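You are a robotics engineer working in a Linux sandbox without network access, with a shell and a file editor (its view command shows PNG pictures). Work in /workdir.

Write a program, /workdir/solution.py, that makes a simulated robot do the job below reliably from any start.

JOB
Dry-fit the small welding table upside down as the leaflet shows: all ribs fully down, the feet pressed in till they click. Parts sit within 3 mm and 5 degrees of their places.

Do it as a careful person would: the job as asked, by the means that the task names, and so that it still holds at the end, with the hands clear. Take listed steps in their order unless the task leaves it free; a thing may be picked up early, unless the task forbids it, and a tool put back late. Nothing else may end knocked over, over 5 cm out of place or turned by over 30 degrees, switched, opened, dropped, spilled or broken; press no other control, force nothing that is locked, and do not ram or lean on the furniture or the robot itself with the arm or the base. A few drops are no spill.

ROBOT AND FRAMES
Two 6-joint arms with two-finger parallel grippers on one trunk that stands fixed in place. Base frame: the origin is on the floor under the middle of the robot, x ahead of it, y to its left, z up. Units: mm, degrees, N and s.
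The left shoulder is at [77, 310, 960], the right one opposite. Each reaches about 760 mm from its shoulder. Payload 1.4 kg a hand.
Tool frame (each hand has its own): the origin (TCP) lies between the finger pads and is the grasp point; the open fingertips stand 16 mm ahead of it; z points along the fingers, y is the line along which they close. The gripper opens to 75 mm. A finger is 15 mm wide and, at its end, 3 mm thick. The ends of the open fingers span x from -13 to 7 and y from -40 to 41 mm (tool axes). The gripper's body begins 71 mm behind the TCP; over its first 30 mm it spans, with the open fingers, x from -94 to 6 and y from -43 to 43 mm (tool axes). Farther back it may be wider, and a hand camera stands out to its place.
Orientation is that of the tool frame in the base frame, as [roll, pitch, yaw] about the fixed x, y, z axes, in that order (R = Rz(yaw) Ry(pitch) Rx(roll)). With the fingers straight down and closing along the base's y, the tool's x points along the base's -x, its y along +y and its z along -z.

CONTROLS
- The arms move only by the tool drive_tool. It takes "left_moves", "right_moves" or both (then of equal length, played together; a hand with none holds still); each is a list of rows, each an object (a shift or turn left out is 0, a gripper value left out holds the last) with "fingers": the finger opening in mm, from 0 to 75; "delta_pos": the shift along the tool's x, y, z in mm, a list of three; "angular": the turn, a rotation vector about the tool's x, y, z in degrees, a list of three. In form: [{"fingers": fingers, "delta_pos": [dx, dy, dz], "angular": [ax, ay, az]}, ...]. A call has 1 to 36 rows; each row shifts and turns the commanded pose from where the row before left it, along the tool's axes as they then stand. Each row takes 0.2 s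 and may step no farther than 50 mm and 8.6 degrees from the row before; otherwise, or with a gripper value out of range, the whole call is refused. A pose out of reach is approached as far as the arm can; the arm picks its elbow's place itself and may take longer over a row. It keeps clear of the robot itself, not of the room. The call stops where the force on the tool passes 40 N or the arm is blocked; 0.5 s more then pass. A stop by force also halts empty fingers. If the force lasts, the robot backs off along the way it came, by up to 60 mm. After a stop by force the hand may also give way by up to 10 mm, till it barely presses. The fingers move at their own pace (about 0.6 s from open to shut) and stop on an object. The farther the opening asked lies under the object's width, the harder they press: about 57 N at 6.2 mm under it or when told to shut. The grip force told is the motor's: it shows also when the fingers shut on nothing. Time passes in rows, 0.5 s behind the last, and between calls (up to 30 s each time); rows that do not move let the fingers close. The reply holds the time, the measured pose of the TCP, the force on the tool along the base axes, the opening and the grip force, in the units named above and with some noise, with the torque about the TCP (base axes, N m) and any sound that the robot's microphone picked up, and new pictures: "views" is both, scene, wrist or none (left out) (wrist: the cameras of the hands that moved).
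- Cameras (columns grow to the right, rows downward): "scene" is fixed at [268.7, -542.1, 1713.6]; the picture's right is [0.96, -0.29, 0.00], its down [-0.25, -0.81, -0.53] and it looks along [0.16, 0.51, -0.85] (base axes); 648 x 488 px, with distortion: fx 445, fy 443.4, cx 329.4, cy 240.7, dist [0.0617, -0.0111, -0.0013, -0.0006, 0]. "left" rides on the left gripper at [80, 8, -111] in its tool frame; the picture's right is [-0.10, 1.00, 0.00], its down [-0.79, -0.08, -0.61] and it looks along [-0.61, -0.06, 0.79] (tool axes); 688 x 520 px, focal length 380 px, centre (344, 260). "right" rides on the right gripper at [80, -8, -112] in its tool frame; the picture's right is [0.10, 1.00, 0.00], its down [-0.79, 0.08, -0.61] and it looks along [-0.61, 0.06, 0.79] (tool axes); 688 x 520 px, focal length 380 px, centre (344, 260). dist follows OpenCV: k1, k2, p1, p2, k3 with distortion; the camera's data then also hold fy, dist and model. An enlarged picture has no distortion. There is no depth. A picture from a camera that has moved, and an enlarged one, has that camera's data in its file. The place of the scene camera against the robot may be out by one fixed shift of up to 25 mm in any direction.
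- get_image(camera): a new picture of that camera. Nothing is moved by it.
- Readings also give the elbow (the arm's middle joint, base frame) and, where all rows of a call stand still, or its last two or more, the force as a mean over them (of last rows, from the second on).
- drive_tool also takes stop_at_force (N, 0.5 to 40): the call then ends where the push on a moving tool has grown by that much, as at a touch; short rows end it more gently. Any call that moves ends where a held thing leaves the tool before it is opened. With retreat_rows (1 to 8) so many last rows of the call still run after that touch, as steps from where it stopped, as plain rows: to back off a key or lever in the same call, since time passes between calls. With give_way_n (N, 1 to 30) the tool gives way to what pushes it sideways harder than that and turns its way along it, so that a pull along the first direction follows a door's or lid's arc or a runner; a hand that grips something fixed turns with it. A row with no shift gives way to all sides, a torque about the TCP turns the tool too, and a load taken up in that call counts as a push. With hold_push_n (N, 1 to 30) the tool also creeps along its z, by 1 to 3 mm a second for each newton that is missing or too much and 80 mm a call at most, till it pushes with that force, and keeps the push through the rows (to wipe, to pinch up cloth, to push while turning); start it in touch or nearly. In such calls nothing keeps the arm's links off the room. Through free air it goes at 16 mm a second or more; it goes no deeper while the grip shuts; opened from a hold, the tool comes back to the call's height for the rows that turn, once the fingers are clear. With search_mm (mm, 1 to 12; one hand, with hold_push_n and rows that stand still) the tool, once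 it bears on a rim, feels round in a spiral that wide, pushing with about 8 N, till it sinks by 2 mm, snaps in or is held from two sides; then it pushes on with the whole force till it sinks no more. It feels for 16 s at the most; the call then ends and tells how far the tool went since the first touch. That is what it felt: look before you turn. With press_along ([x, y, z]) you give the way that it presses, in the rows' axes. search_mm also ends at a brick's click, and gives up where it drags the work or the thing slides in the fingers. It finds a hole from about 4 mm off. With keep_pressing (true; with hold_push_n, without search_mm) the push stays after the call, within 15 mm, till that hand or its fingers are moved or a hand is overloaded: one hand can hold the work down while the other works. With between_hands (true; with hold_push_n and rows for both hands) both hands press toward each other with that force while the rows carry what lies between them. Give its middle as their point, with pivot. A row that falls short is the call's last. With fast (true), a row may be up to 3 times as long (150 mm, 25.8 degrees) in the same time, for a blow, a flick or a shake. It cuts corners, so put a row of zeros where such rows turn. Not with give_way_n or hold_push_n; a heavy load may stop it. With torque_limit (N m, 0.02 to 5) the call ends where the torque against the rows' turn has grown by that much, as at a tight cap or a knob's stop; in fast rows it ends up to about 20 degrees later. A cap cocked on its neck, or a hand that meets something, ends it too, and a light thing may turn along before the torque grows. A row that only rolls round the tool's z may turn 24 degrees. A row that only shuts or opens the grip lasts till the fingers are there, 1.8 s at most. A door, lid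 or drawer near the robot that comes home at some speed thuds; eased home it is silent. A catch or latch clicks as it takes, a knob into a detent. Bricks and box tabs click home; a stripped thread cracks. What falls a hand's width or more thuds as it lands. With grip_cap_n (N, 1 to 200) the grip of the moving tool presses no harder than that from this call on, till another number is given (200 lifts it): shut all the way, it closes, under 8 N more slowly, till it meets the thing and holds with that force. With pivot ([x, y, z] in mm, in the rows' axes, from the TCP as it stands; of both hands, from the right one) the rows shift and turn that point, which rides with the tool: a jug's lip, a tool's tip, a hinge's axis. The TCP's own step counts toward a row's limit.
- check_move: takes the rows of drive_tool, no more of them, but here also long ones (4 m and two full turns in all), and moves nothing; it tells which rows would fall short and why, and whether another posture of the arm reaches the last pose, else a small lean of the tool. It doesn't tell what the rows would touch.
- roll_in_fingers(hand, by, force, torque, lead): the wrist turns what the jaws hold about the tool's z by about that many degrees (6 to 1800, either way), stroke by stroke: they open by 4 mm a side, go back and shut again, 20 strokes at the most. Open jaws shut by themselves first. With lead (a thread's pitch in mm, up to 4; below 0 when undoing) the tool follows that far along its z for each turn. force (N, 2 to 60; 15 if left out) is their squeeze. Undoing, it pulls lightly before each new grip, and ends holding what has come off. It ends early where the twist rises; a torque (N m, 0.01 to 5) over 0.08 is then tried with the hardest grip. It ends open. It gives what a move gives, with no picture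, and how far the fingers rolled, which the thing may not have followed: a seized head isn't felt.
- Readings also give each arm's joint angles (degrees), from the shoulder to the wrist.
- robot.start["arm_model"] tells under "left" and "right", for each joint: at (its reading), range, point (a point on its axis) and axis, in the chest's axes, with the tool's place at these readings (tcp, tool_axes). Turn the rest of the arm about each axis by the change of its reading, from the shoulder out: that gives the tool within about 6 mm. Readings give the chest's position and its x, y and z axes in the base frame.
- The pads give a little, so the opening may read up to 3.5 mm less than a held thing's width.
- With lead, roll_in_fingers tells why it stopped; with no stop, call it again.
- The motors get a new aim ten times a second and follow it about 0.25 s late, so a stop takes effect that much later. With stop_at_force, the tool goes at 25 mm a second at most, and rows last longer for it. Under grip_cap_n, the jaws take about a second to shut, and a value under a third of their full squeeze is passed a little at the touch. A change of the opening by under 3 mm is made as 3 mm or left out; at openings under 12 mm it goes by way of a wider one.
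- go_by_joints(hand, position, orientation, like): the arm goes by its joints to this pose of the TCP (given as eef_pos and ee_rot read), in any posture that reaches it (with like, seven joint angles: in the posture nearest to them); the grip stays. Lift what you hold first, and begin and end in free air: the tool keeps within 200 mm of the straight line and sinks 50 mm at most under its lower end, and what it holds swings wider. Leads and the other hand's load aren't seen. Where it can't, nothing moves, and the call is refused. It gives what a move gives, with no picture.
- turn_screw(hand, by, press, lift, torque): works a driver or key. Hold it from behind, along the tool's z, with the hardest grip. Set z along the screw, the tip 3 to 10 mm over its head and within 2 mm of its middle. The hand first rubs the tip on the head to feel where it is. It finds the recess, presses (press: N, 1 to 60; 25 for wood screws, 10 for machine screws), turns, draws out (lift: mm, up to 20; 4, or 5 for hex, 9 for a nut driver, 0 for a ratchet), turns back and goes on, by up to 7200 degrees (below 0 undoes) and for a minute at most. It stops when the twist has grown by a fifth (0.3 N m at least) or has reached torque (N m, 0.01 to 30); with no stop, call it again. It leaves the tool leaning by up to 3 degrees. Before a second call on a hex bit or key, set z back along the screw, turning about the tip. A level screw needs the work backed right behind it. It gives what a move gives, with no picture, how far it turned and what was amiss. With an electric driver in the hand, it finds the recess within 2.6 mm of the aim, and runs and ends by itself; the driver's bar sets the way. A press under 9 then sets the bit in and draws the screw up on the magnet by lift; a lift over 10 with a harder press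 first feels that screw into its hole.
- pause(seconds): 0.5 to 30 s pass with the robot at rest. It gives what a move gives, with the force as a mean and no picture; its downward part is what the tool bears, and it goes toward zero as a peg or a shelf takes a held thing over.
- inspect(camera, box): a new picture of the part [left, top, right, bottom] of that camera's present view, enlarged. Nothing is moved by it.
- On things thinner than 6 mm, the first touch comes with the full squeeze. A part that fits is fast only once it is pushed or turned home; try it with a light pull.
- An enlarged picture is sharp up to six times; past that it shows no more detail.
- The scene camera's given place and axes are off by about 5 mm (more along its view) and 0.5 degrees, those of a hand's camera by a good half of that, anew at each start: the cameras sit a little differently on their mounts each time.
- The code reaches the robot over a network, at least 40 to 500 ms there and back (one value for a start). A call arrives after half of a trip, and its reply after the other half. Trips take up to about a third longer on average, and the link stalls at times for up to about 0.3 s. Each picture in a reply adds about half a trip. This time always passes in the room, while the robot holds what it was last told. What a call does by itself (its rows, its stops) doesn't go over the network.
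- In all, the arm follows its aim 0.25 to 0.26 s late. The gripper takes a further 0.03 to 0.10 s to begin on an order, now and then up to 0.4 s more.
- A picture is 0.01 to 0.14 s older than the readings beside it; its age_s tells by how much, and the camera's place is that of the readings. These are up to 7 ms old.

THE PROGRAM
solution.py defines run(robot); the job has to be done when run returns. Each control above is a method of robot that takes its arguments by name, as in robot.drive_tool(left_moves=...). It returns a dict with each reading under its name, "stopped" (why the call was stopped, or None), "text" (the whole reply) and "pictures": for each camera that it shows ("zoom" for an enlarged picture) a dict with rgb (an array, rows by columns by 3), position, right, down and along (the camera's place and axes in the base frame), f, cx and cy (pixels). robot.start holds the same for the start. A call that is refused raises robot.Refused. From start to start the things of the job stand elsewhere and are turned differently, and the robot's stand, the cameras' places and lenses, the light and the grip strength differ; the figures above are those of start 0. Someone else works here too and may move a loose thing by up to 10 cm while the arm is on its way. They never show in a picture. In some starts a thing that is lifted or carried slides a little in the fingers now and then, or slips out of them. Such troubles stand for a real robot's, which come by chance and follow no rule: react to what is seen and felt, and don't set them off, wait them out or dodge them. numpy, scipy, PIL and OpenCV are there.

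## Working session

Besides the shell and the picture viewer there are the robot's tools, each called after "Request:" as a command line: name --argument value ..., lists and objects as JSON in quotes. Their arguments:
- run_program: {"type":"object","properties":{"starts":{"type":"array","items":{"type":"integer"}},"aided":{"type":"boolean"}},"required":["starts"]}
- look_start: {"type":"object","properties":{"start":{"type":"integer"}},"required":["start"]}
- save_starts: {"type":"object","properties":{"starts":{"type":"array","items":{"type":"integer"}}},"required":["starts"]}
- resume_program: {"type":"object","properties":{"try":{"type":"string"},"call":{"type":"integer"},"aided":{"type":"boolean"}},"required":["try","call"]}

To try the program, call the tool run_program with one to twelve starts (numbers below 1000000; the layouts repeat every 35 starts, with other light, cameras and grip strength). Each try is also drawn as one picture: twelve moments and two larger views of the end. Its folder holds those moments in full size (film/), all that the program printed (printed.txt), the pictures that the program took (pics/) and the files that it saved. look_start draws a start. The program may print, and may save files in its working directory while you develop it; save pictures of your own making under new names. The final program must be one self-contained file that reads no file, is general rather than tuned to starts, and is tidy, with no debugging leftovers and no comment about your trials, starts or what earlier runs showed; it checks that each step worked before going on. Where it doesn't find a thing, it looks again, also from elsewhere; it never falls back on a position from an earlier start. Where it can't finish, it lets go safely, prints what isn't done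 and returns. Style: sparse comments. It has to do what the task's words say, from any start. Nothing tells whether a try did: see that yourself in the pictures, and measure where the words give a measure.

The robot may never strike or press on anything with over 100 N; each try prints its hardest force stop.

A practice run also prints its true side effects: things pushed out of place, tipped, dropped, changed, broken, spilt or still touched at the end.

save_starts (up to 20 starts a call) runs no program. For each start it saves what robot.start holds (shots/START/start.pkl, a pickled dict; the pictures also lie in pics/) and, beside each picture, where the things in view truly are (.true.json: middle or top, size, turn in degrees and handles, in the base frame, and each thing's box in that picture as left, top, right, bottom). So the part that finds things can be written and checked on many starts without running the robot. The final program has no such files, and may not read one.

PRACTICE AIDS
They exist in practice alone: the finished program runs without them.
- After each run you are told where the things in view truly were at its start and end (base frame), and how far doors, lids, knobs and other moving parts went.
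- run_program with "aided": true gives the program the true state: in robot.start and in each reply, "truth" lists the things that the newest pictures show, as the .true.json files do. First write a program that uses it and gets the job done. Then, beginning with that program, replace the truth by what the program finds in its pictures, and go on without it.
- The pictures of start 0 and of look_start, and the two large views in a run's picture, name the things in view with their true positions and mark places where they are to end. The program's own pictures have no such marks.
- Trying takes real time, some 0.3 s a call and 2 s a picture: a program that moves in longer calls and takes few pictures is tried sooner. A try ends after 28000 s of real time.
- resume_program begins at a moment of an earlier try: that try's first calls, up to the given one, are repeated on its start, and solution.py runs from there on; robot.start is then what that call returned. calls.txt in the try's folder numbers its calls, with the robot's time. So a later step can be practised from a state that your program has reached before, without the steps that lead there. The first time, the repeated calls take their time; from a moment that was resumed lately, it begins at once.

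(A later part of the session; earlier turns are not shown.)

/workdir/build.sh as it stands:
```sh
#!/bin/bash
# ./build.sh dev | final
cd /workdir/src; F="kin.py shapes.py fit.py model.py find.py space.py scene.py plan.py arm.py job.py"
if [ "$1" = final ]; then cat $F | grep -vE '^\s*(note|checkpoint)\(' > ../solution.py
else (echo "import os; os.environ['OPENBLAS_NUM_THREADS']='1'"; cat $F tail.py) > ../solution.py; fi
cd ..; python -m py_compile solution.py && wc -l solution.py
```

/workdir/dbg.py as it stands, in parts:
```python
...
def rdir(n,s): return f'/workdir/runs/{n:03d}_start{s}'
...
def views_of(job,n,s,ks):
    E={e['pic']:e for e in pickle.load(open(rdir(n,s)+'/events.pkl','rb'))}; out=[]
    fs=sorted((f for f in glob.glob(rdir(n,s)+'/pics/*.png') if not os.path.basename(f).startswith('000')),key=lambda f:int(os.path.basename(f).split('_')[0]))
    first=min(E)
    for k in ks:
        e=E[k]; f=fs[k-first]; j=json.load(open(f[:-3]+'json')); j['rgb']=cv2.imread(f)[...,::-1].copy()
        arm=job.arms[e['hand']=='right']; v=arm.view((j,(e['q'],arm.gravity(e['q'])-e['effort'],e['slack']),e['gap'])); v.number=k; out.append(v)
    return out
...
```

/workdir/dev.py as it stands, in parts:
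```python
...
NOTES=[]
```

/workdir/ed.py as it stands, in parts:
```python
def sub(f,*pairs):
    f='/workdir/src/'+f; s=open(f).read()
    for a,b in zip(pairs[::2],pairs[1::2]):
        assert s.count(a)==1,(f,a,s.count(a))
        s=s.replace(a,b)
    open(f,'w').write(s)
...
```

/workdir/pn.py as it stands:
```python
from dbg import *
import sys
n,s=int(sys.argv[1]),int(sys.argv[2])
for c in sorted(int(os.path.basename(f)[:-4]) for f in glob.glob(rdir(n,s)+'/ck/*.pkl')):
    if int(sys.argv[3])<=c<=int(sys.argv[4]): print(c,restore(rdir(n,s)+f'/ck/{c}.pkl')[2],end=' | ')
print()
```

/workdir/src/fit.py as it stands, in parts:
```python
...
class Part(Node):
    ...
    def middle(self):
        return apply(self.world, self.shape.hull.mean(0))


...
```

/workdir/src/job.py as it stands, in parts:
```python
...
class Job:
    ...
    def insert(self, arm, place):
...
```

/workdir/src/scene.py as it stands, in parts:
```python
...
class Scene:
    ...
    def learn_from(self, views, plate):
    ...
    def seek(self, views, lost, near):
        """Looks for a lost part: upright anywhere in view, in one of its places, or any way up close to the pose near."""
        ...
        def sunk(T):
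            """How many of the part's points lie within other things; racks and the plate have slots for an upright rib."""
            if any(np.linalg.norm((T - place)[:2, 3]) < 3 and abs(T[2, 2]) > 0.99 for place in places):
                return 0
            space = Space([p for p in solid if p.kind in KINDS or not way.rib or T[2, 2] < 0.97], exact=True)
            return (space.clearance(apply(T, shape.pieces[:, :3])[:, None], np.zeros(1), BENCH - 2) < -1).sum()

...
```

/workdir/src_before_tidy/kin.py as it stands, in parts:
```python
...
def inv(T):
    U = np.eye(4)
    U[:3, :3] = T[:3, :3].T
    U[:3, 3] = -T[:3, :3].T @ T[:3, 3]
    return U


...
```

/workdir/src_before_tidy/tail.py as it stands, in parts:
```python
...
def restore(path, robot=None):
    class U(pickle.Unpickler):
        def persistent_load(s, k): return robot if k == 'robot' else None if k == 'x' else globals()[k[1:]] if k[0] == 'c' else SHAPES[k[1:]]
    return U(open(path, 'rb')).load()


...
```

```bash
cd /workdir; cat src/model.py; cat src/arm.py
```

```text
def finger_outline(gap):
    s, front = Shape([[(0, 0, 0), (0, 0, 0)]]), np.array([1.0, 0, 0])
    for side in (-1, 1):
        P = [np.array([8.0, side * (gap / 2 + y), z]) for y, z in ((0, 10.6), (1.6, 9.6), (6.3, -16.4), (21, -51.4))]
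        for a, b in zip(P, P[1:]):
            s.edge(a, b, front, front, step=2.5)
    return s


def camera_pose(picture):
    return frame(picture['position'], rotv(np.c_[picture['right'], picture['down'], picture['along']]))


def true_mount(mount, shots):
    """The camera's place on the gripper, from the fingers' outline in some (picture, opening) pairs."""
    fingers = Node(np.eye(4), spread(3.5, 3, 3.5, 0.3, 0.3, 0.3))
    for picture, gap in shots:
        view = View(picture, Node(np.eye(4)), mount, gap)
        part = Part('fingers', np.eye(4), None, fingers, finger_outline(gap))
        view.clear[:] = True
        before = fingers.T, fingers.post
        good = fit([view], [part], [fingers], [])[0].match()[0] > 0.7
        fingers.expect(*((fingers.T, fingers.post) if good else before))
    return inv(fingers.T) @ mount


class Model(Chain):
    """Where the tool truly is at given joint readings.

    Parameters: joint offsets (6), base pose (6), tool pose (6), sag per N m (4), half the backlash (3).
    """
    MEAN = np.array([0, 0.2, -0.15, 0.6, 0, 0, 0, 0, -2.6, 0, -0.8, 0, -0.7, 0, -0.5, 0, 0, 0,
                     0.03, 0.11, 0.54, 1.4, 0.13, 0.1, 0.05])
    SIGMA = np.array([1.2, 0.3, 0.3, 2, 2, 2.5, 20, 16, 1.5, 0.25, 0.3, 2, 0.6, 0.6, 0.8, 0.2, 0.2, 0.2,
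                      0.03, 0.06, 0.25, 0.3, 0.04, 0.04, 0.04])
    DRIFT = np.array([0.08, 0.08, 0.08, 0.12, 0.12, 0.12] + [0] * 6 + [0.3] * 3 + [0] * 10)
    PLAY = spread(0.25, 0.25, 0.25, 0.06, 0.06, 0.06)
    USUAL = np.array([0, 8, 5.5, 0.3, 0, 0])

    def __init__(self, start, hand):
        super().__init__(start, hand)
        self.theta, self.P, self.learnt_at = self.MEAN.copy(), np.diag(self.SIGMA ** 2), None

    def gravity(self, q):
        """The joint torques (N m) of the arm's own weight."""
        J = self.joints(q)
        weights = ((12, J[..., :2, :].mean(-2), 2), (10, J[..., 1:3, :].mean(-2), 3), (6, J[..., 2, :], 3),
                   (10, apply(self.fk(q), (-44, 0, -110)), 6))
        return sum(-w / 1000 * self.jacobian(q, p)[..., 2] * (np.arange(6) < n) for w, p, n in weights)

    def bend(self, theta, torque, slack):
        return theta[:6] + np.r_[0, theta[18:22], 0] * torque - np.r_[theta[22], 0, 0, 0, theta[23:]] * slack

    def ends(self, theta):
        return frame(self.base + theta[6:9], theta[9:12]) @ frame(-self.base), frame(theta[12:15], theta[15:18])

    def rebase(self, T):
        B = T @ self.ends(self.theta)[0]
        self.theta = np.r_[self.theta[:6], apply(B, self.base) - self.base, rotv(B), self.theta[12:]]

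    def pose(self, q, torque=None, slack=0.0, theta=None):
        theta = self.theta if theta is None else theta
        B, E = self.ends(theta)
        return B @ self.fk(q + self.bend(theta, self.gravity(q) if torque is None else torque, slack)) @ E

    def aim(self, T, torque=USUAL, slack=0.0):
        """The joint readings at which the tool is truly at T."""
        B, E = self.ends(self.theta)
        return self.solve(inv(B) @ T @ inv(E)) - self.bend(self.theta, torque, slack)

    def loosened(self, q):
        moved = 0.0 if self.learnt_at is None else min(0.15 + np.linalg.norm(q - self.learnt_at) / 40, 1.0)
        return self.P + np.diag(self.DRIFT ** 2) * moved

    def expect(self, node, q, torque, slack):
        T = self.pose(q, torque, slack)
        varied = self.theta + np.eye(len(self.theta)) / 100
        H = np.array([twist(inv(T) @ self.pose(q, torque, slack, theta)) for theta in varied]).T * 100
        node.expect(T, H @ self.loosened(q) @ H.T + self.PLAY)
        node.reading, node.H = (q, torque, slack), H
        return node

    def learn(self, node):
        """Carries what a fit found for a node made by expect over to the parameters."""
        q = node.reading[0]
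        P = self.loosened(q)
        K = P @ node.H.T @ np.linalg.inv(node.cov)
        self.theta = self.theta + K @ twist(inv(node.T0) @ node.T)
        self.P, self.learnt_at = P - K @ (node.cov - node.post) @ K.T, q


class Trouble(Exception):
    pass


class Snag(Trouble):
    """A step has failed, though everything is known to be where it is."""


class Lost(Trouble):
    """A part has left the fingers, or is not where it was."""


class Arm(Model):
    STIFFNESS = np.array([75, 75, 75, 10, 10, 10.0])
    FRICTION = np.array([0.3, 0.8, 0.6, 0.5, 0.4, 0.4])
    SHAKE = FRICTION * (1, 1, -1, 1, 1, 1)

    def __init__(self, robot, hand):
        super().__init__(robot.start, hand)
        self.robot, self.hand, self.side = robot, hand, 1 if hand == 'left' else -1
        self.mount = inv(read_pose(robot.start, hand)) @ camera_pose(robot.start['pictures'][hand])
        self.tool, self.held, self.load, self.partner = Node(np.eye(4)), None, 0.0, None
        self.clicked = self.bumped = False
        self.q, self.slack, self.effort = self.solve(read_pose(robot.start, hand)), *np.zeros((2, 6))
        self.read(robot.start)
        self.sync()

    def read(self, reply, shaken=False):
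        q = self.solve(read_pose(reply, self.hand))
        self.slack, self.q = np.clip(self.slack + (q - self.q) / 0.3, -1, 1) * (not shaken), q
        self.gap = reply[self.hand + '_finger_gap']
        self.clicked |= 'snap' in reply['text'] or 'click' in reply['text']
        self.expect(self.tool, q, self.gravity(q) - self.effort, self.slack)

    def sync(self):
        """Sets the commanded pose to the measured one, after a call that did not run to its end."""
        q = np.clip(self.q + self.spring(self.carrying(self.q)), self.LOW + 1, self.HIGH - 1)
        for lift in (0, 4, 12):
            T = shifted(self.fk(q), (0, 0, lift))
            position, angles = T[:3, 3].round(1), Rot.from_matrix(T[:3, :3]).as_euler('xyz', degrees=True).round(1)
            try:
                reply = self.robot.go_by_joints(hand=self.hand, position=position.tolist(), orientation=angles.tolist())
            except self.robot.Refused:
                continue
            self.command = frame(position, Rot.from_euler('xyz', angles, degrees=True).as_rotvec(degrees=True))
            break
        else:
            self.command, reply = self.fk(self.q), self.robot.pause(seconds=0.5)
        self.effort = self.carrying(self.q)
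        self.read(reply)

    def exerting(self, q, point, force, twist=0.0):
        """The joint torques (N m) that exert a force at a point of the tool frame, and a torque about the vertical."""
        J = self.jacobian(q, apply(self.fk(q), point))
        force = np.asarray(force, float) @ self.ends(self.theta)[0][:3, :3]
        return (J[..., :3] * force[..., None, :]).sum(-1) / 1000 + J[..., 5] * twist

    def carrying(self, q):
        middle = apply(self.held.T, self.held.shape.hull.mean(0)) if self.held else np.zeros(3)
        return self.exerting(q, middle, (0, 0, self.load))

    def spring(self, effort):
        return np.degrees(effort / self.STIFFNESS)

    def joints_for(self, T, extra=0.0):
        q = self.aim(T)
        return self.aim(T, self.gravity(q) - self.carrying(q) - extra)

    def rows_to(self, q):
        """Rows from the commanded pose to these joints. The robot rounds each row; what is lost goes into the next."""
        D = inv(self.command) @ self.fk(q)
        count = 1 + int(max(np.linalg.norm(D[:3, 3]) / 42, np.linalg.norm(rotv(D)) / 7.5))
        for T in self.fk(np.linspace(self.solve(self.command), q, count + 1)[1:]):
            step = twist(inv(self.command) @ T)
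            shift, turn = step[:3].round(1), step[3:].round(2)
            self.command = self.command @ frame(shift, turn)
            yield {'delta_pos': shift.tolist(), 'angular': turn.tolist()}

    def play(self, qs, extra=0.0, fingers=None, nudge=0.0, shaken=False):
        """Takes the arm through joint readings, one a row, with a lead for the load and the extra torques."""
        efforts = self.carrying(qs) + extra
        aims = np.clip(qs + self.spring(efforts) + nudge, self.LOW + 0.5, self.HIGH - 0.5)
        rows = [row for q in aims for row in self.rows_to(q)]
        if fingers is not None:
            rows[0]['fingers'] = fingers
        self.effort = efforts[-1]
        return all(self.drive(rows[i:i + 36], shaken) for i in range(0, len(rows), 36))

    def drive(self, rows, shaken=False):
        """Tells whether the rows ran to their end. A stop sets both arms' commanded poses back."""
        try:
            reply = self.robot.drive_tool(**{self.hand + '_moves': rows})
        except self.robot.Refused:
            self.sync()
            raise Trouble('a move was refused')
        self.read(reply, shaken)
        self.bumped = bool(reply['stopped']) and 'left the tool' not in reply['stopped']
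        dropped = [arm.let_go() for arm in (self, self.partner) if arm.held and reply[arm.hand + '_finger_gap'] < 0.8]
        short = reply['stopped'] or 'out of reach' in reply['text']
        if short:
            self.sync()
        if reply['stopped']:
            self.partner.sync()
        if dropped:
            raise Lost(dropped[0])
        return not short

    def let_go(self):
        part, self.held, self.load = self.held, None, 0.0
        part.T, part.parent = part.world, None
        return part

    def glide(self, qs, extra=0.0, fingers=None, settle=False):
        """Plays a path with a lead for the joints' friction, or ends it in a fading shake that takes the friction out."""
        heading = np.diff(np.vstack([self.q, qs]), axis=0) * self.LEVER
        nudge = 0.8 * self.FRICTION * np.tanh(heading / (0.05 * np.linalg.norm(heading, axis=1, keepdims=True) + 0.1))
        if settle:
            shake = np.r_[np.linspace(1.7, 0.3, 14) * (-1) ** np.arange(14), 0]
            qs, nudge = np.vstack([qs, np.tile(qs[-1], (15, 1))]), np.vstack([nudge, shake[:, None] * self.SHAKE])
        return self.play(qs, extra, fingers, nudge, settle)

    def line(self, T, step=6.0, **options):
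        """Moves the tool straight to its true pose T."""
        d = twist(inv(self.tool.T) @ T)
        count = 1 + int(max(np.linalg.norm(d[:3]), 3 * np.linalg.norm(d[3:])) / step)
        return self.glide(self.joints_for(between(self.tool.T, T, np.linspace(0, 1, count + 1)[1:])), **options)

    def swing(self, T, fingers=None):
        """Moves by the joints, for use high over the bench."""
        return self.travel(np.linspace(self.q, self.joints_for(T), 30), np.full(30, 40.0), fingers)

    def bear(self, poses, point, forces, twist=0.0, shake=0.0):
        """Goes through tool poses while exerting forces at a point of the tool frame; shaking takes the friction out."""
        extra = self.exerting(self.aim(poses), point, forces, twist)
        shake = shake * (-1) ** np.arange(len(poses)) * np.minimum(np.arange(len(poses))[::-1] / 3, 1)
        return self.play(self.joints_for(poses, extra), extra, None, shake[:, None] * self.SHAKE, shake.any())

    def travel(self, qs, clearance, fingers=None, settle=False):
        """Follows a planned way, slowly at its ends and where it is narrow."""
        along = np.r_[0, np.cumsum(np.linalg.norm(np.diff(qs, axis=0) * self.LEVER, axis=1))]
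        limit = np.clip(clearance * 1.3, 8, 34 if self.held else 46)
        limit[[0, -1]] = 6
        pace = np.sqrt((limit ** 2 + 16 * np.abs(along[:, None] - along)).min(1))
        rows = np.r_[0, np.cumsum(np.diff(along) * 2 / (pace[1:] + pace[:-1]))]
        at = np.linspace(0, rows[-1], 2 + int(rows[-1]))[1:]
        return self.glide(np.array([np.interp(at, rows, q) for q in qs.T]).T, fingers=fingers, settle=settle)

    def hold_still(self, T, point=(0, 0, 0), within=0.9):
        """Brings a point of the tool frame to rest where the pose T has it."""
        for attempt in range(3):
            self.line(T, settle=True)
            off = np.linalg.norm((apply(self.tool.T, point) - apply(T, point)) * (1, 1, 0.3))
            note('  still', apply(self.tool.T, point) - apply(T, point), (self.q - self.joints_for(T)) * 10)
            if off < within:
                break
            if off > 2.5 and attempt == 1:
                note('RESYNC')
                self.sync()

    def press(self, T, point):
        """Presses straight down with a point of the tool frame, harder and harder, till just past a click."""
        force = np.zeros(3)
        for push in range(6, 31, 4):
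            last, force[2] = self.clicked, -push
            going = self.bear(np.array([T] * 3), point, force)
            note('press', push, apply(self.tool.T, point) - apply(T, point), self.clicked)
            if last or not going:
                break
            force[:2] += 0.25 * (apply(T, point) - apply(self.tool.T, point))[:2]
        if going:
            self.bear(np.array([T] * 5), point, np.outer(np.linspace(0.8, 0, 5), force))
        return self.clicked

    def grip(self, opening):
        for _ in range(4):
            if self.drive([{'fingers': opening}, {}]) and self.gap > opening - 4:
                break

    def picture(self):
        return self.robot.get_image(camera=self.hand)['pictures'][self.hand]

    def view(self, shot=None):
        """A new picture, tied to the hand, or the view of a shot (picture, readings, opening) with a pose of its own."""
        if shot:
            view = View(shot[0], self.expect(Node(np.eye(4)), *shot[1]), self.mount, shot[2])
        else:
            view = View(self.picture(), self.expect(self.tool, *self.tool.reading), self.mount, self.gap)
        view.arm = self
        return view

    def balls(self):
        held = self.held and (self.held.shape, self.held.T)
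        return arm_balls(self, self.q, self.tool.T, self.gap, held)


def circling(count, force):
    """Level forces that go round in eight rows, swelling and fading."""
    angle, swell = np.arange(count) * np.pi / 4, np.abs(np.sin(np.linspace(0, np.pi, count))) ** 0.5
    return np.c_[np.cos(angle), np.sin(angle), 0 * angle] * force * swell[:, None]


class Seat:
    """Leads a held part into its place on a base."""

    def __init__(self, arm, base, place):
        self.arm, self.base, self.way = arm, base, KINDS[arm.held.kind]
        self.end = frame(-self.way.height * UP)
        self.place = place @ self.end
        entry = self.way.entry
        self.toward = np.sign(apply(inv(base.T @ place), arm.base)) * entry.axes
        self.short, self.tilt = self.toward * entry.short, np.cross(UP, self.toward * entry.tilt)
        self.above = self.way.depth + 4 + entry.axes[0] * entry.tilt / 4

    def pose(self, height, short=0.0, lean=0.0, wiggle=0.0):
        """The part with its lower end that high, short of its place and leaning by shares of the usual, and turned."""
        off = frame(height * UP - short * self.short, lean * self.tilt + wiggle * UP)
        return self.base.T @ self.place @ off @ inv(self.end)

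    def tool(self, *pose):
        return self.pose(*pose) @ inv(self.arm.held.T)

    def offset(self):
        """Where the part's lower end is against its place, and how it is turned."""
        return twist(inv(self.base.T @ self.place) @ self.arm.held.world @ self.end)

    def astray(self, by=7):
        return np.linalg.norm(self.offset()[:2]) > by

    @property
    def tip(self):
        return (self.arm.held.T @ self.end)[:3, 3]

    def push(self, poses, forces, shake=1.0):
        tools = np.array([self.tool(*pose) for pose in poses])
        return self.arm.bear(tools, self.tip, forces @ self.pose(0)[:3, :3].T, 0, shake)

    def poise(self, within):
        self.arm.hold_still(self.tool(self.above, 1, 1), self.tip, within)
        note('poised', self.offset())

    def land(self):
        self.arm.hold_still(self.tool(6), self.tip, 2)
        self.push([(z,) for z in (4, 2, 0, -1, -2, -2, -2, -2)], -np.outer([0, 0, 0, 0, 0.5, 1, 1.5, 1.5], UP), 0.8)
        note('set down', self.offset())

    def enter(self):
        """A tilted part is set on the rim short of its place, pushed till its low edge meets the far side, and righted."""
        depth, entry, load = self.way.depth, self.way.entry, self.way.entry.load
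        if not entry.short:
            self.push([(depth + z,) for z in (2, 1, 0, -1, -2, -3, -4, -6, -8, -10, -10)], np.zeros(3), 0.7)
            note('landed', self.offset())
            return
        poses = [(depth + z, 1, 1) for z in (3, 2, 1, 0, -1, -1, -1, -1, -1)]
        self.push(poses, -np.outer([0] * 5 + [0.2, 0.5, 0.8, 1], load * UP), 0.7)
        note('landed', self.offset())
        shove, beyond = entry.shove * self.toward, -entry.beyond / entry.short
        rising, fading = np.minimum(np.arange(1, 15) / 9, 1), np.maximum(np.linspace(1, -0.5, 13), 0)
        poses = [(depth - 1, beyond * share, 1, self.way.rib * np.sin(k * np.pi / 3)) for k, share in enumerate(rising)]
        self.push(poses, np.outer(rising, shove) - load * UP)
        note('pushed', self.offset())
        if self.astray(22):
            return
        top, righted = min(self.offset()[2], depth - 2), np.minimum(np.arange(13) / 6, 1)
        poses = [(max(top - 3 * k, 0), beyond * share, 1 - k) for k, share in zip(righted, fading)]
        self.push(poses, np.outer(fading, shove) - 2.5 * UP)
        note('upright', self.offset())

    def lower(self, enough):
        """Lets the part down, and works it round where it sticks."""
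        height, stuck = self.offset()[2], 0
        while height > enough and stuck < 3 and not self.astray():
            if stuck:
                poses = [(max(height - 5, 0), 0, 0, np.sin(k * 1.2)) for k in range(17)]
                self.push(poses, circling(17, 1.5 + stuck) - 3 * UP)
            else:
                self.push([(max(height - 3 * k, -1),) for k in range(1, 6)], -3 * UP)
            before, height = height, self.offset()[2]
            stuck = stuck + 1 if before - height < 2 else 0
            note('lowered', self.offset())

    def back_out(self):
        height = self.offset()[2]
        if self.astray(15):
            self.arm.line(shifted(self.arm.tool.T, (self.above + 3 - height) * UP), step=4)
        else:
            count = 4 + max(int((self.way.depth - height) / 4), 0)
            self.push([(z,) for z in np.linspace(height, self.above, count)], np.zeros(3))
```

```bash
cd /workdir; cat > /tmp/e1.py <<'EOF'
import sys; sys.path.insert(0,'/workdir')
from ed import sub
sub('scene.py', """            if any(np.linalg.norm((T - place)[:2, 3]) < 3 and abs(T[2, 2]) > 0.99 for place in places):
                return 0
""", """            for off in ((T - place) @ middle[:, 3] for place in places):
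                if np.linalg.norm(off[:2]) < 3 and abs(T[2, 2]) > 0.99 or lost.kind == 'foot' and np.linalg.norm(off) < 20:
                    return 0
""")
EOF
python /tmp/e1.py; echo '{"most":12}' > conf.json; ./build.sh dev; ./L 043 97 'SEEK|TROUBLE|search' 30; python pn.py 43 97 740 770; cat dbg.py; grep -n "foot" src/plan.py src/shapes.py src/model.py src/space.py | head -40
```

```text
2530 solution.py
749 233 | 762 239 | 
from dev import *
import json
_t=open('/workdir/src/tail.py').read(); exec(_t[_t.index('def restore'):_t.index('_run = run')])
def rdir(n,s): return f'/workdir/runs/{n:03d}_start{s}'
def ck(n,s,call):
    c=max(int(os.path.basename(f)[:-4]) for f in glob.glob(rdir(n,s)+'/ck/*.pkl') if int(os.path.basename(f)[:-4])<=call)
    return restore(rdir(n,s)+f'/ck/{c}.pkl')[0]
def shot(n,s,k):
    fs=sorted((f for f in glob.glob(rdir(n,s)+'/pics/*.png') if not os.path.basename(f).startswith('000')),key=lambda f:int(os.path.basename(f).split('_')[0]))
    f=fs[k-1]; j=json.load(open(f[:-3]+'json')); j['rgb']=cv2.imread(f)[...,::-1].copy(); j['hand']=f[:-4].split('_')[-1]; return j
def view_of(job,n,s,k):
    p=shot(n,s,k); arm=job.arms[p['hand']=='right']; st=start(s%35); m0=inv(read_pose(st,arm.hand))@campose(st['pictures'][arm.hand])
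    q=arm.solve(campose(p)@inv(m0)); return arm.view((p,(q,arm.gravity(q),np.zeros(6)),10))
import pickle
def views_of(job,n,s,ks):
    E={e['pic']:e for e in pickle.load(open(rdir(n,s)+'/events.pkl','rb'))}; out=[]
    fs=sorted((f for f in glob.glob(rdir(n,s)+'/pics/*.png') if not os.path.basename(f).startswith('000')),key=lambda f:int(os.path.basename(f).split('_')[0]))
    first=min(E)
    for k in ks:
        e=E[k]; f=fs[k-first]; j=json.load(open(f[:-3]+'json')); j['rgb']=cv2.imread(f)[...,::-1].copy()
        arm=job.arms[e['hand']=='right']; v=arm.view((j,(e['q'],arm.gravity(e['q'])-e['effort'],e['slack']),e['gap'])); v.number=k; out.append(v)
    return out
def drops(n,s):
    for l in open(rdir(n,s)+'/log.txt'):
        w=l.split()
        if w[2:3]==['DROP']: yield int(w[0]),w[3],range(int(w[4]),int(w[5])+1)
src/plan.py:44:        leans = {'leg': (-10, 5, 20, 30, 40, 50, 60, 75), 'foot': (-15, 0, 12, 24, 35, 45)}
src/plan.py:50:        if self.name == 'foot':
src/plan.py:86:    Kind('foot', [frame((*c, 132)) for c in CORNERS], weight=0.15, opening=50, lift=20, depth=12, home=7,
src/plan.py:88:STEPS = [('long', (0, 1, 2, 3)), ('cross', (2, 3)), ('cross', (0, 1, 4, 5)), ('leg', (0, 1, 2, 3)), ('foot', (0, 1, 2, 3))]
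src/plan.py:188:    """A hop that sets aside a leg or foot which stands near some points and keeps a plan from giving a hop."""
src/plan.py:346:        if any(p.kind not in ('leg', 'foot') for p in blocking):
src/shapes.py:82:def foot_shape():
src/shapes.py:87:def foot_outline():
src/shapes.py:98:          'leg': leg_shape(), 'foot': foot_shape(), 'held foot': foot_outline(),grep: /workdir/runs/035_start97/log.txt: No such file or directory
```

```bash
cd /workdir; cat L; grep -nE 'SEEK|TROUBLE|DROP' runs/043_start97/log.txt | tail -20; cat > t82.py <<'EOF'
from dbg import *
n,s=43,97
j,_,p=restore(rdir(n,s)+'/ck/749.pkl'); print(p)
views=views_of(j,n,s,range(234,240)); sc=j.scene
lost=sc.lost[0]; print(lost.kind,lost.middle, sc.plate.T[:3,3])
sc.learn_from(views,sc.plate)
print(sc.seek(views,lost,lost.T),NOTES[-2:])
print(np.round(inv(sc.plate.T)@lost.T,2))
EOF
python t82.py
```

```text
#!/bin/bash
# L run start [pattern] [tail]
grep -E "${3:-HOP|landed|pushed|upright|seen|check|lowered|poised|press |REPLY|CRASH|Trouble|END}" /workdir/runs/$(printf %03d $1)_start$2/log.txt | cut -c1-${W:-110} | tail -${4:-40}
409:388 1138 SEEK leg 2.98 0.84 0 [384.0 -175.9 849.8] 173.15
418:402 1206 SEEK leg 1.54 0.64 0 [386.5 -166.0 852.1] 176.78
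419:402 1206 TROUBLE Trouble('a part was not found') [<FrameSummary file solution.py, line 1983 in search>] 
431:450 1332 SEEK leg 196.73 0.84 0 [421.9 336.6 755.2] 90.11
542:539 1644 TROUBLE Snag('a leg stands on its open end') [<FrameSummary file solution.py, line 2138 in pick>] 
655:639 1967 TROUBLE Lost foot pick
664:652 2015 SEEK foot 71.69 0.76 0 [283.1 6.3 751.7] 2.01
772:749 2301 TROUBLE Lost foot insert
781:762 2346 SEEK foot 1.19 1.00 0 [749.9 -27.2 752.5] 86.72
789:775 2416 SEEK foot 2.22 1.00 0 [307.1 -169.4 751.4] 2.06
790:775 2416 TROUBLE Trouble('a part was not found') [<FrameSummary file solution.py, line 1983 in search>] 
796:823 2544 SEEK foot -10.10 0.91 0 [304.6 -167.8 752.2] 3.46
911:905 2806 TROUBLE Snag('a part does not go in') [<FrameSummary file solution.py, line 2237 in insert>] 
1027:996 3066 TROUBLE Snag('a part does not go in') [<FrameSummary file solution.py, line 2237 in insert>] 
1143:1086 3316 TROUBLE Snag('a part does not go in') [<FrameSummary file solution.py, line 2237 in insert>] 
1258:1177 3573 TROUBLE Snag('a part does not go in') [<FrameSummary file solution.py, line 2237 in insert>] 
1374:1267 3831 TROUBLE Snag('a part does not go in') [<FrameSummary file solution.py, line 2237 in insert>] 
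1497:1357 4080 TROUBLE Snag('a part does not go in') [<FrameSummary file solution.py, line 2237 in insert>] 
1611:1448 4337 TROUBLE Snag('a part does not go in') [<FrameSummary file solution.py, line 2237 in insert>] 
1727:1539 4597 TROUBLE Snag('a part does not go in') [<FrameSummary file solution.py, line 2237 in insert>] 
233
foot [387.17  61.51 903.83] [453.02 -56.03 746.01]
True [('SEEK', 'foot', np.float64(46.76602194429656), np.float64(0.863200228988372), 0, array([388.53,  64.28, 871.62]), np.float64(16.63003688824411))]
[[ -0.02   0.96   0.28 122.28]
 [ -1.    -0.    -0.07  66.05]
 [ -0.07  -0.28   0.96 137.11]
 [  0.     0.     0.     1.  ]]
```

```bash
cd /workdir; cat src/tail.py; cat src/plan.py
```

```text
import re, pickle, os, sys, time, traceback, types, json
np.set_printoptions(precision=2, suppress=True, linewidth=250)
cv2.setNumThreads(1)
CONF = json.load(open('/workdir/conf.json'))
_S = dict(calls=0, pic=0, time=0.0, log=None, events=[])


def _draw(v):
    im = cv2.convertScaleAbs(np.ascontiguousarray(v.rgb[..., ::-1]), alpha=1.4)
    cv2.drawContours(im, cv2.findContours((~v.clear).astype(np.uint8), cv2.RETR_LIST, cv2.CHAIN_APPROX_SIMPLE)[0], -1, (255, 128, 0), 1)
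    for e in v.drawn:
        for uv, a, g in zip(*e):
            cv2.line(im, tuple(np.round((uv - a * .2) * 16).astype(int)), tuple(np.round((uv + a * .2) * 16).astype(int)), (0, 255, 0) if g else (0, 0, 255), 1, cv2.LINE_AA, 4)
    return im


_view = View.__init__


def _init(v, *a):
    _view(v, *a); v.drawn, v.number = [], _S['pic']


View.__init__ = _init


def note(*a):
    if _S['log'] is None:
        _S['log'] = open('log.txt', 'w'); os.makedirs('ov', exist_ok=True)
    out = []
    for x in a:
        if isinstance(x, list) and x and isinstance(x[0], Edges):
            for e in x:
                if len(e.uv):
                    t = e.linear([])[0]
                    e.view.drawn.append((e.uv + e.normal * t[:, None], e.along, ((np.abs(e.peak - t[:, None]) < 1.2) & (e.strength > .2)).any(1)))
                cv2.imwrite('ov/%03d.jpg' % e.view.number, _draw(e.view)); out.append('#%d' % e.view.number)
        elif isinstance(x, (float, np.floating)): out.append('%.2f' % x)
        elif isinstance(x, np.ndarray): out.append('[' + ' '.join('%.1f' % y for y in x.ravel()) + ']')
        elif isinstance(x, tuple): out.append(' '.join('%.2f' % y for y in x))
        else: out.append(str(x))
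    _S['log'].write('%d %.0f ' % (_S['calls'], _S['time']) + ' '.join(out) + '\n'); _S['log'].flush()


class _Robot:
    def __init__(s, robot): s.r, s.start, s.Refused = robot, robot.start, robot.Refused

    def __getattr__(s, name):
        def call(**k):
            _S['calls'] += 1
            try: r = getattr(s.r, name)(**k)
            except s.Refused as e:
                note('REFUSED', name, str(e)[:200]); raise
            _S['time'] = r.get('time', _S['time']); _S['pic'] += len(r.get('pictures') or ())
            extra = [l for l in r['text'].split('\n') if not re.match(r'(left|right)_(eef|ee_|ft_|wrist|finger|joint|elbow|mean)|chest|time|(left|right) joints allow|stops so far|$', l)]
            if r.get('stopped') or (name not in ('get_image', 'inspect') and extra): note('REPLY', name, r.get('stopped'), '|'.join(extra)[:500])
            return r
        return call


class _P(pickle.Pickler):
    def persistent_id(s, o):
        if isinstance(o, _Robot): return 'robot'
        if isinstance(o, np.ndarray) and o.shape == (520, 688, 3): return 'x'
        if isinstance(o, type) and globals().get(o.__name__) is o and o.__module__ == __name__: return 'c' + o.__name__
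        if isinstance(o, Shape):
            for k, v in SHAPES.items():
                if v is o: return 's' + k


def checkpoint(job):
    os.makedirs('ck', exist_ok=True)
    with open('ck/%d.pkl' % _S['calls'], 'wb') as f: _P(f).dump((job, _S['calls'], _S['pic']))


def restore(path, robot=None):
    class U(pickle.Unpickler):
        def persistent_load(s, k): return robot if k == 'robot' else None if k == 'x' else globals()[k[1:]] if k[0] == 'c' else SHAPES[k[1:]]
    return U(open(path, 'rb')).load()


_run = run
_picture = Arm.picture


def _logged(a):
    p = _picture(a)
    _S['events'].append(dict(pic=_S['pic'], hand=a.hand, q=a.q, effort=a.effort, slack=a.slack, gap=a.gap, theta=a.theta, held=a.held and (a.held.kind, a.held.T)))
    pickle.dump(_S['events'], open('events.pkl', 'wb'))
    return p


Arm.picture = _logged


def run(robot):
    robot = _Robot(robot); t0 = time.process_time()
    try:
        if CONF.get('resume'):
            job, _S['calls'], _S['pic'] = min((restore('/workdir/runs/' + p + '.pkl', robot) for p in CONF['resume']), key=lambda r: sum(np.abs(a.fk(a.q)[:3, 3] - robot.start[a.hand + '_eef_pos']).sum() for a in r[0].arms))
            exec(CONF.get('exec', ''), globals(), locals())
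            if CONF.get('exp'): exec(open(CONF['exp']).read(), globals()); experiment(robot, job)
            else: job.assemble()
        elif CONF.get('exp'):
            exec(open(CONF['exp']).read(), globals()); experiment(robot)
        else:
            _run(robot)
    except Exception:
        note('CRASH', traceback.format_exc()); print(traceback.format_exc()[-60:])
    note('END cpu', time.process_time() - t0)


APPROACH = 45.0
BACK = frame((0, 0, -APPROACH))


def tips_down(lean, depth):
    """The tool's pose with the fingers' ends at the origin and their lowest corner that deep."""
    T = down((0, 0, 0), 0, lean)
    return shifted(T, (-apply(T, (1, 0, 12))[0], 0, -depth - apply(T, [(-5, 0, 16), (8, 0, 16)])[:, 2].min()))


def leaning(sigma):
    """The covariance of a rib that may lean about its lower edge."""
    v = sigma * np.array([0, -np.radians(44), 0, 1, 0, 0])
    return np.outer(v, v)


class Entry(NamedTuple):
    """A part is set on the rim short of its place and tilted, then shoved along these axes and aimed beyond the place."""
    axes: tuple = (0, 0, 0)
    short: float = 0
    tilt: float = 0
    beyond: float = 0
    shove: float = 0
    load: float = 0


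class Kind:
    """How the parts of one kind are found, gripped and placed. A part's origin is in the middle of its top."""

    def __init__(self, name, places, weight, opening, lift, depth, home, entry, least, racked=0):
        self.name, self.places, self.count, self.shape = name, places, len(places), SHAPES[name]
        self.weight, self.opening, self.lift, self.least = weight, opening, lift, least
        self.depth, self.home, self.hover, self.entry = depth, home, depth + 9, entry
        self.rib, self.width, self.height = bool(racked), 2 * self.shape.hull[1, 1], -self.shape.hull[0, 2]
        self.relay = 40 if self.rib else 14
        self.turns = spin(2, np.arange(0, 360, 180 if self.rib else 90))
        self.standing = frame((0, 0, BENCH + self.height))
        self.rests = [(self.standing, np.arange(0, 180, 1.5) if self.rib else range(0, 90, 10))]
        if self.rib:
            self.rests.insert(0, (frame((0, 0, BENCH + racked)), np.arange(-60, 60, 1.5)))
        offsets = {'long': (0, -14, 14, -52, 52), 'cross': (0, -14, 14, -28, 28)}.get(name, (0,))
        leans = {'leg': (-10, 5, 20, 30, 40, 50, 60, 75), 'foot': (-15, 0, 12, 24, 35, 45)}
        leans = leans.get(name, (-15, 0, 10, 20, 30, 40))
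        self.grasps = np.array([self.grasp(u, lean) for u in offsets for lean in leans])
        self.awkward = np.array([(u / 22) ** 2 + ((lean - 8) / 22) ** 2 for u in offsets for lean in leans])

    def grasp(self, along, lean):
        if self.name == 'foot':
            return tips_down(lean, 8.5)
        T = down((0, 0, 0), 0, lean)
        return shifted(T, (along, 0, -13 if self.rib else -16) - apply(T, (0, 0, 5)))

    def odd_grasps(self):
        """Grasps from each side, for a part that has fallen over: the width that they span, their poses and their costs."""
        body = np.array([2 * self.shape.hull[1, 0], self.width, 44 if self.rib else self.height])
        for R in Rot.create_group('O').as_matrix():
            length, width, height = (np.abs(R.T) @ body).round(1)
            if max(width, height) < 50:
                face = frame((0, 0, -body[2] / 2), rotv(R)) @ frame((0, 0, height / 2))
                ways = [(u, lean, depth) for u in ((0, -14, 14, -28, 28, -41, 41) if length > 50 else (0,))
                        for lean in (-20, -5, 10, 25, 35, 45, 55) for depth in (4.6, 7, 10, 18, 25)
                        if 6 * (min(height, width) > 5) + 3 < depth < height + 6]
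                yield (width, np.array([face @ frame((u, 0, 0)) @ tips_down(lean, depth) for u, lean, depth in ways]),
                       np.array([(u / 16) ** 2 + (lean / 22) ** 2 + 50 / min(depth, 18) for u, lean, depth in ways]))

    def avoid(self, grasp):
        self.awkward += 3 * (np.abs(self.grasps - grasp).max((1, 2)) < 0.01)

    def doubt(self, T, shift, lengthwise=4):
        """The covariance, in its own axes, of a part at rest whose place is that unsure."""
        turn = shift * (0.5 if self.rib else 2.5)
        cov = pivoting(frame(self.shape.hull.mean(0), -rotv(T)), spread(shift, shift, 0.8, 0.6, 0.6, turn))
        return cov + (spread(lengthwise * shift, 0, 0, 0, 0, 0) + leaning(2.5)) * self.rib


CORNERS = [(a * 117.1, b * 67.1) for a in (-1, 1) for b in (-1, 1)]
KINDS = {k.name: k for k in (
    Kind('long', [frame((0, y, 44)) for y in LONG_Y], weight=1.65, opening=22, lift=36, depth=5.4, home=2.6,
         entry=Entry((0, 1, 0), short=3, tilt=6, shove=2.6, load=3), least=0.35, racked=57),
    Kind('cross', [frame((x, 0, 44), (0, 0, 90)) for x in CROSS_X], weight=1.05, opening=22, lift=36, depth=44, home=3,
         entry=Entry(), least=0.45, racked=52),
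    Kind('leg', [frame((*c, 120)) for c in CORNERS], weight=0.7, opening=50, lift=20, depth=44, home=7,
         entry=Entry((1, 1, 0), short=1.5, tilt=3, shove=2.6, load=3), least=0.17),
    Kind('foot', [frame((*c, 132)) for c in CORNERS], weight=0.15, opening=50, lift=20, depth=12, home=7,
         entry=Entry((1, 1, 0), short=2.5, tilt=7, beyond=8, shove=3, load=2), least=0.3))}
STEPS = [('long', (0, 1, 2, 3)), ('cross', (2, 3)), ('cross', (0, 1, 4, 5)), ('leg', (0, 1, 2, 3)), ('foot', (0, 1, 2, 3))]


def stages(T, lift):
    return np.array([T, T @ BACK, shifted(T, (0, 0, lift))])


def reach_cost(arm, S):
    q = arm.aim(S)
    room = arm.room(q).min(0)
    return q, np.where(room > 3, 60 / np.maximum(room, 3) ** 1.3 + 130 / (arm.stretch(q).min(0) + 0.1), np.inf)


def grasp_cost(arm, S, space, opening, floor=BENCH):
    q, cost = reach_cost(arm, S)
    for i in np.array_split(np.argwhere(np.isfinite(cost)), 1 + cost.size // 1500):
        i = tuple(i.T)
        clear = np.min([space.around(arm, q[k][i], S[k][i], opening, floor=floor) for k in range(len(S))], 0)
        cost[i] += np.where(clear > 2.5, 25 / np.maximum(clear, 2.5) ** 1.5, np.inf)
    return cost


def usable(arms, way, poses, space, lift, grasps=None):
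    """The cost of each arm's grasps on a part at each of these poses, and the part's best turn for it."""
    S = stages(poses[:, None, None] @ way.turns[:, None] @ (way.grasps if grasps is None else grasps), lift)
    costs = np.stack([grasp_cost(arm, S, space, way.opening) + (way.awkward if grasps is None else 0) for arm in arms], 1)
    return costs.min(2), costs.argmin(2)


class Hop:
    """One arm takes a part, turned into the pose source, with one grasp to the pose target.

    With a skew the hand stands that far off the grasp, and the closing fingers move the part.
    """

    def __init__(self, cost, arm, part, source, grasp, target=None, final=False, width=None, skew=np.zeros(6)):
        self.cost, self.arm, self.part, self.grasp = cost, arm, part, grasp
        self.source, self.target, self.final = source, target, final
        self.skew, self.width, self.opening = skew, KINDS[part.kind].width, KINDS[part.kind].opening
        if width:
            self.width, self.opening = width, opening_for(width, skew)

    @property
    def tool(self):
        return self.source @ self.grasp @ frame(self.skew[:3], self.skew[3:])


def opening_for(width, skew=np.zeros(6)):
    return min(round(width + 14 + 2 * abs(skew[1]) + np.linalg.norm(skew[3:]) / 2), 75)


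def stations(scene, way):
    """Places on the bare bench where a part can stand clear of everything."""
    xy = Grid((210, -420), (640, 460), 40 if way.rib else 32).xy.reshape(-1, 2)
    yaws = range(0, 360 // len(way.turns), 30)
    poses = np.array([frame((*p, 0), (0, 0, yaw)) for p in xy for yaw in yaws]) @ way.standing
    P = apply(poses, hull_balls(way.shape)[::3, :3])
    free = Space(scene.parts() + [STAND]).clearance(P, np.full(P.shape[1], 2.5), 0) > 22
    return poses[free & (scene.inland(P) > 22).all(1) & scene.mosaic.at(scene.bare, P).all(1)]


def next_hop(scene, arms, parts, goal):
    """The first hop of the cheapest way for one of these parts to its goal, if need be over stations on the bench."""
    way = KINDS[parts[0].kind]
    space = Space(scene.parts())
    ahead, turn = (x[0] for x in usable(arms, way, goal[None], space, way.hover))
    targets, final = goal @ way.turns[turn], np.ones(ahead.shape, bool)
    picks = [usable(arms, way, p.T[None], Space(scene.parts([p])), way.lift) for p in parts]
    begin = np.array([cost[0] for cost, _ in picks])
    if (begin + ahead).min() > begin.min() + ahead.min() + way.relay:
        poses = stations(scene, way)
        there, turn = usable(arms, way, poses, space, way.lift)
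        for _ in range(2 if len(poses) else 0):
            through = there + (there + ahead).min((1, 2))[:, None, None] + way.relay
            best = through.argmin(0)
            better = through.min(0) < ahead
            via = poses[best] @ way.turns[np.take_along_axis(turn, best[None], 0)[0]]
            ahead, final = np.minimum(through.min(0), ahead), final & ~better
            targets = np.where(better[..., None, None], via, targets)
    total = begin + ahead
    p, a, g = np.unravel_index(total.argmin(), total.shape)
    if np.isfinite(total[p, a, g]):
        source = parts[p].T @ way.turns[picks[p][1][0, a, g]]
        return Hop(total[p, a, g], arms[a], parts[p], source, way.grasps[g], targets[a, g], final[a, g])


def hop_aside(scene, arms, part, shunned, distance):
    """The easiest hop that takes a part to a station at least that far from some points."""
    way = KINDS[part.kind]
    poses = stations(scene, way)
    poses = poses[cdist(poses[:, :2, 3], shunned[:, :2]).min(1) > distance]
    begin, first = usable(arms, way, part.T[None], Space(scene.parts([part])), way.lift)
    there, turn = usable(arms, way, poses, Space(scene.parts()), way.lift)
    s, a, g = np.unravel_index((begin + there).argmin(), there.shape)
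    if np.isfinite((begin + there).min()):
        source, target = part.T @ way.turns[first[0, a, g]], poses[s] @ way.turns[turn[s, a, g]]
        return Hop(0, arms[a], part, source, way.grasps[g], target)


def clearing_hop(scene, arms, plan, points):
    """A hop that sets aside a leg or foot which stands near some points and keeps a plan from giving a hop."""
    standing = [p for p in scene.loose if not KINDS[p.kind].rib and p.T[2, 2] > 0.95 and p.hops < 6]
    for part in [p for p in standing if 1 < cdist([p.middle], points).min() < 200]:
        scene.loose.remove(part)
        freed = plan()
        scene.loose.append(part)
        hop = freed and hop_aside(scene, arms, part, points, 200)
        if hop:
            return hop


def station_for(scene, arm, way, grip):
    """Where an arm can best stand a part that it holds with this grip, or None."""
    poses = stations(scene, way)
    cost, turn = (x.ravel() for x in usable([arm], way, poses, Space(scene.parts()), way.lift, grip[None]))
    if cost.min(initial=np.inf) < 30:
        return poses[cost.argmin()] @ way.turns[turn[cost.argmin()]]


def lay_bys(scene, arm):
    """Tool poses that have the held part just above the bare bench, the best first."""
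    way, balls = KINDS[arm.held.kind], gripper_balls(round(arm.gap))
    body = apply(arm.held.T, hull_balls(way.shape)[:, :3])
    xy = Grid((210, -420), (640, 460), 40).xy.reshape(-1, 2)
    poses = np.array([down((*p, 0), yaw, lean) for p in xy for yaw in range(-90, 91, 45) for lean in (0, 20)])
    lowest = np.minimum(apply(poses, body)[..., 2].min(1) - 2.5, (apply(poses, balls[:, :3])[..., 2] - balls[:, 3]).min(1))
    poses = shifted(poses, np.outer(BENCH + 1 - lowest, UP))
    q, cost = reach_cost(arm, stages(poses, 30))
    clear = Space(scene.parts()).around(arm, q[0], poses, arm.gap + 20, (way.shape, arm.held.T), 0)
    cost += 100 / np.maximum(clear, 1) + 1000 * (scene.inland(apply(poses, body)).min(1) < 50)
    return [poses[i] for i in np.argsort(cost)[:5] if cost[i] < 100]


def second_grasps(way, grip, width):
    """The grasps on a part that keep clear of a hand which holds it already, and their costs."""
    def hand(T, gap):
        balls = gripper_balls(round(gap))
        return apply(T, balls[:, :3]), balls[:, 3]

    grasps, awkward = (way.turns[:, None] @ way.grasps).reshape(-1, 4, 4), np.tile(way.awkward, len(way.turns))
    apart = np.inf
    for back in (frame((0, 0, -APPROACH * k)) for k in (0, 0.5, 1)):
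        coming = Space([], hand(grip, width)).clearance(*hand(grasps @ back, way.opening), -1000)
        leaving = Space([], hand(grip @ back, opening_for(width))).clearance(*hand(grasps, way.width), -1000)
        apart = np.minimum(apart, np.minimum(coming, leaving))
    return grasps[apart > -0.5], (awkward + 40 / np.maximum(apart + 2, 1))[apart > -0.5]


def meeting(scene, giver, way, grip, width):
    """Where a part that one arm holds can best be taken by the other: its pose and the new grasp, or None."""
    taker, backs = giver.partner, (np.eye(4), BACK)
    grasps, awkward = second_grasps(way, grip, width)
    rng = np.random.default_rng(0)
    poses = np.tile(np.eye(4), (12000, 1, 1))
    poses[:, :3, :3] = Rot.from_quat(rng.normal(size=(len(poses), 4))).as_matrix()
    poses[:, :3, 3] = rng.uniform((300, -130, 920), (450, 130, 1060), (len(poses), 3))
    given = reach_cost(giver, np.array([poses @ grip @ back for back in backs]))[1]
    poses, given = poses[given < 6], given[given < 6]
    cost = reach_cost(taker, np.array([poses[:, None] @ grasps @ back for back in backs]))[1] + given[:, None] + awkward
    space = Space(scene.parts())
    for i, g in zip(*np.unravel_index(np.argsort(cost, None)[:300], cost.shape)):
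        A, B = (np.array([poses[i] @ G @ back for back in backs]) for G in (grip, grasps[g]))
        qa, qb = giver.aim(A), taker.aim(B)
        held = (way.shape, inv(grip))
        (Pa, ra), (Pb, rb) = arm_balls(giver, qa[0], A[0], width, held), arm_balls(taker, qb, B, way.opening)
        clear = min(space.around(giver, qa, A, width, held).min(), space.around(taker, qb, B, way.opening).min(),
                    Space([], (Pa[-10:], ra[-10:])).clearance(Pb, rb).min(),
                    Space([], (Pa, ra)).clearance(Pb[:, -10:], rb[-10:]).min())
        if np.isfinite(cost[i, g]) and clear > 25 and Space([], (Pa, ra)).clearance(Pb[1:], rb)[0] > 2:
            note('meeting', cost[i, g], poses[i, :3, 3], (poses[i] @ grip)[:3, 2] * 10, (poses[i] @ grasps[g])[:3, 2] * 10)
            return poses[i], grasps[g]


def rescue_hop(scene, arms, part, rng):
    """A hop that takes up a part any way it can be had, so long as it can be stood up afterwards."""
    way, options = KINDS[part.kind], []
    space = Space(scene.parts([part, scene.plate]) + [Part('plate', shifted(scene.plate.T, -3 * UP))], exact=True)
    for width, grasps, awkward in way.odd_grasps():
        uphill = (part.T @ grasps[0])[2, 1]
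        skews = [(np.zeros(6), 0)]
        if not way.rib:
            skews += [(angle * np.eye(6)[axis], angle ** 2 / 20) for axis in (3, 5) for angle in (-28, -16, 16, 28)]
        elif width > 40 and abs(uphill) > 0.25:
            skews += [(np.eye(6)[1] * np.sign(uphill) * shift, shift) for shift in (8, 12)]
        for skew, extra in skews:
            S = stages(part.T @ grasps @ frame(skew[:3], skew[3:]), way.lift)
            for arm in arms:
                cost = grasp_cost(arm, S, space, opening_for(width, skew), BENCH - 3) + awkward + extra
                cost += grasp_cost(arm, S[:1], space, width + 2, BENCH - 3) / 10 + rng.uniform(0, 2, len(cost))
                options += [Hop(c, arm, part, part.T, g, width=width, skew=skew)
                            for c, g in zip(cost, grasps) if np.isfinite(c)]
    options = sorted(options, key=lambda h: h.cost)[:100]
    for hop in options:
        hop.cost += 0 if hop.grasp[2, 2] < -0.85 else second_grasps(way, hop.grasp, hop.width + 1)[1].min(initial=40)
    for hop in sorted(options, key=lambda h: h.cost)[:12]:
        if meeting(scene, hop.arm, way, hop.grasp, hop.width) or station_for(scene, hop.arm, way, hop.grasp) is not None:
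            return hop


def work_cost(scene, arms, poses):
    """How hard the whole job is to reach with the plate at each of these poses."""
    total, built = 0, [Part('plate', np.eye(4))]
    for name, slots in STEPS:
        way = KINDS[name]
        picks = [usable(arms, way, p.T[None], Space([]), way.lift)[0][0] for p in scene.loose if p.kind == name]
        if not picks:
            continue
        begin = np.median([np.minimum(c, 500) - min(c.min(), 500) for c in picks], 0)
        begin = np.minimum(begin, way.relay) + way.awkward
        for i in slots:
            S = stages(way.places[i] @ way.turns[:, None] @ way.grasps, way.hover)
            balls = gripper_balls(way.opening)
            clear = Space(built).clearance(apply(S.reshape(-1, 4, 4), balls[:, :3]), balls[:, 3], -6)
            turn, grasp = np.nonzero(clear.reshape(S.shape[:3]).min(0) > 3)
            T = poses[:, None] @ S[:, None, turn, grasp]
            body = apply(T[0].reshape(-1, 4, 4), balls[-16:, :3])
            cramped = 300 * (Space([STAND]).clearance(body, balls[-16:, 3], 0) < 12).reshape(T.shape[1:3])
            costs = [reach_cost(arm, T)[1] + b[grasp] + cramped for arm, b in zip(arms, begin)]
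            total = total + np.minimum(np.min(costs, (0, 2)), 300)
        built += [Part(name, way.places[i]) for i in slots]
    return total


def between(A, B, shares):
    w = rotv(inv(A) @ B)
    return np.array([shifted(A @ frame(w=w * k), (B[:3, 3] - A[:3, 3]) * k) for k in shares])


def web_grasps():
    """Grips on the plate with a fingertip in each of two holes, and the opening at which the tips enter."""
    webs = [((x, 0), yaw, 47) for x in (-66, 0, 66) for yaw in (0, 180)]
    webs += [((x, y), yaw, 63) for x in (-33, 33) for y in (-25, 25) for yaw in (90, 270)]
    return [(frame((*xy, 0), (0, 0, yaw)) @ tips_down(lean, 5), gap) for xy, yaw, gap in webs for lean in (5, 15, 25, 33)]


def in_the_way(scene, target):
    """The things that the plate would come near on its way to a pose."""
    balls = hull_balls(SHAPES['plate'])
    P = apply(between(scene.plate.T, target, np.linspace(0, 1, 7)), balls[:, :3])
    near = [Space([p]).clearance(P, balls[:, 3], 0) for p in scene.loose + scene.fixed]
    return [p for p, c in zip(scene.loose + scene.fixed, near) if c.min() < min(c[0] - 1, 12)]


def plan_slide(scene, arms):
    """Where to slide the plate so that all its places are in reach: (arm, grasp, opening, target), or None."""
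    here = scene.plate.T
    moves = np.array([(x, y, a) for x in range(40, -201, -20) for y in range(-90, 91, 30) for a in range(-45, 46, 15)])
    poses = np.array([shifted(here @ frame(w=(0, 0, a)), (x, y, 0)) for x, y, a in moves])
    corners = apply(poses, [(*p, 0) for p in rect(300, 200)])
    keep = (scene.inland(corners).min(1) > -25) & (corners[..., 0].min(1) > STAND.shape.hull[1, 0] + 10) | ~moves.any(1)
    moves, poses = moves[keep], poses[keep]
    cost = work_cost(scene, arms, poses) + moves.any(1) * 25 + np.hypot(*moves.T[:2]) / 5 + np.abs(moves[:, 2]) / 2
    best, plan = cost[~moves.any(1)][0], None
    grasps, gaps = zip(*web_grasps())
    for i in np.argsort(cost):
        if cost[i] >= best:
            break
        blocking = in_the_way(scene, poses[i])
        if any(p.kind not in ('leg', 'foot') for p in blocking):
            continue
        S = stages(between(here, poses[i], np.linspace(0, 1, 4))[:, None] @ np.array(grasps), 20).reshape(12, -1, 4, 4)
        space = Space(scene.parts(blocking + [scene.plate]))
        for arm in arms:
            q, effort = reach_cost(arm, S)
            for g in np.argsort(effort)[:4]:
                total = cost[i] + 20 * len(blocking) + 3 * effort[g]
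                if total < best and space.around(arm, q[:, g], S[:, g], gaps[g], floor=0).min() > 8:
                    best, plan = total, (arm, grasps[g], gaps[g], poses[i])
    note('slide', cost[~moves.any(1)][0], cost.min(), best)
    return plan
```

```bash
cd /workdir; echo '{"most":12,"resume":["043_start97/ck/749"]}' > conf.json; ./build.sh dev; ls runs | tail -15
```

```text
2530 solution.py
042_start96
042_start97
042_start98
043_start111
043_start89
043_start90
043_start91
043_start92
043_start93
043_start94
043_start95
043_start96
043_start97
043_start98
043_start99
```

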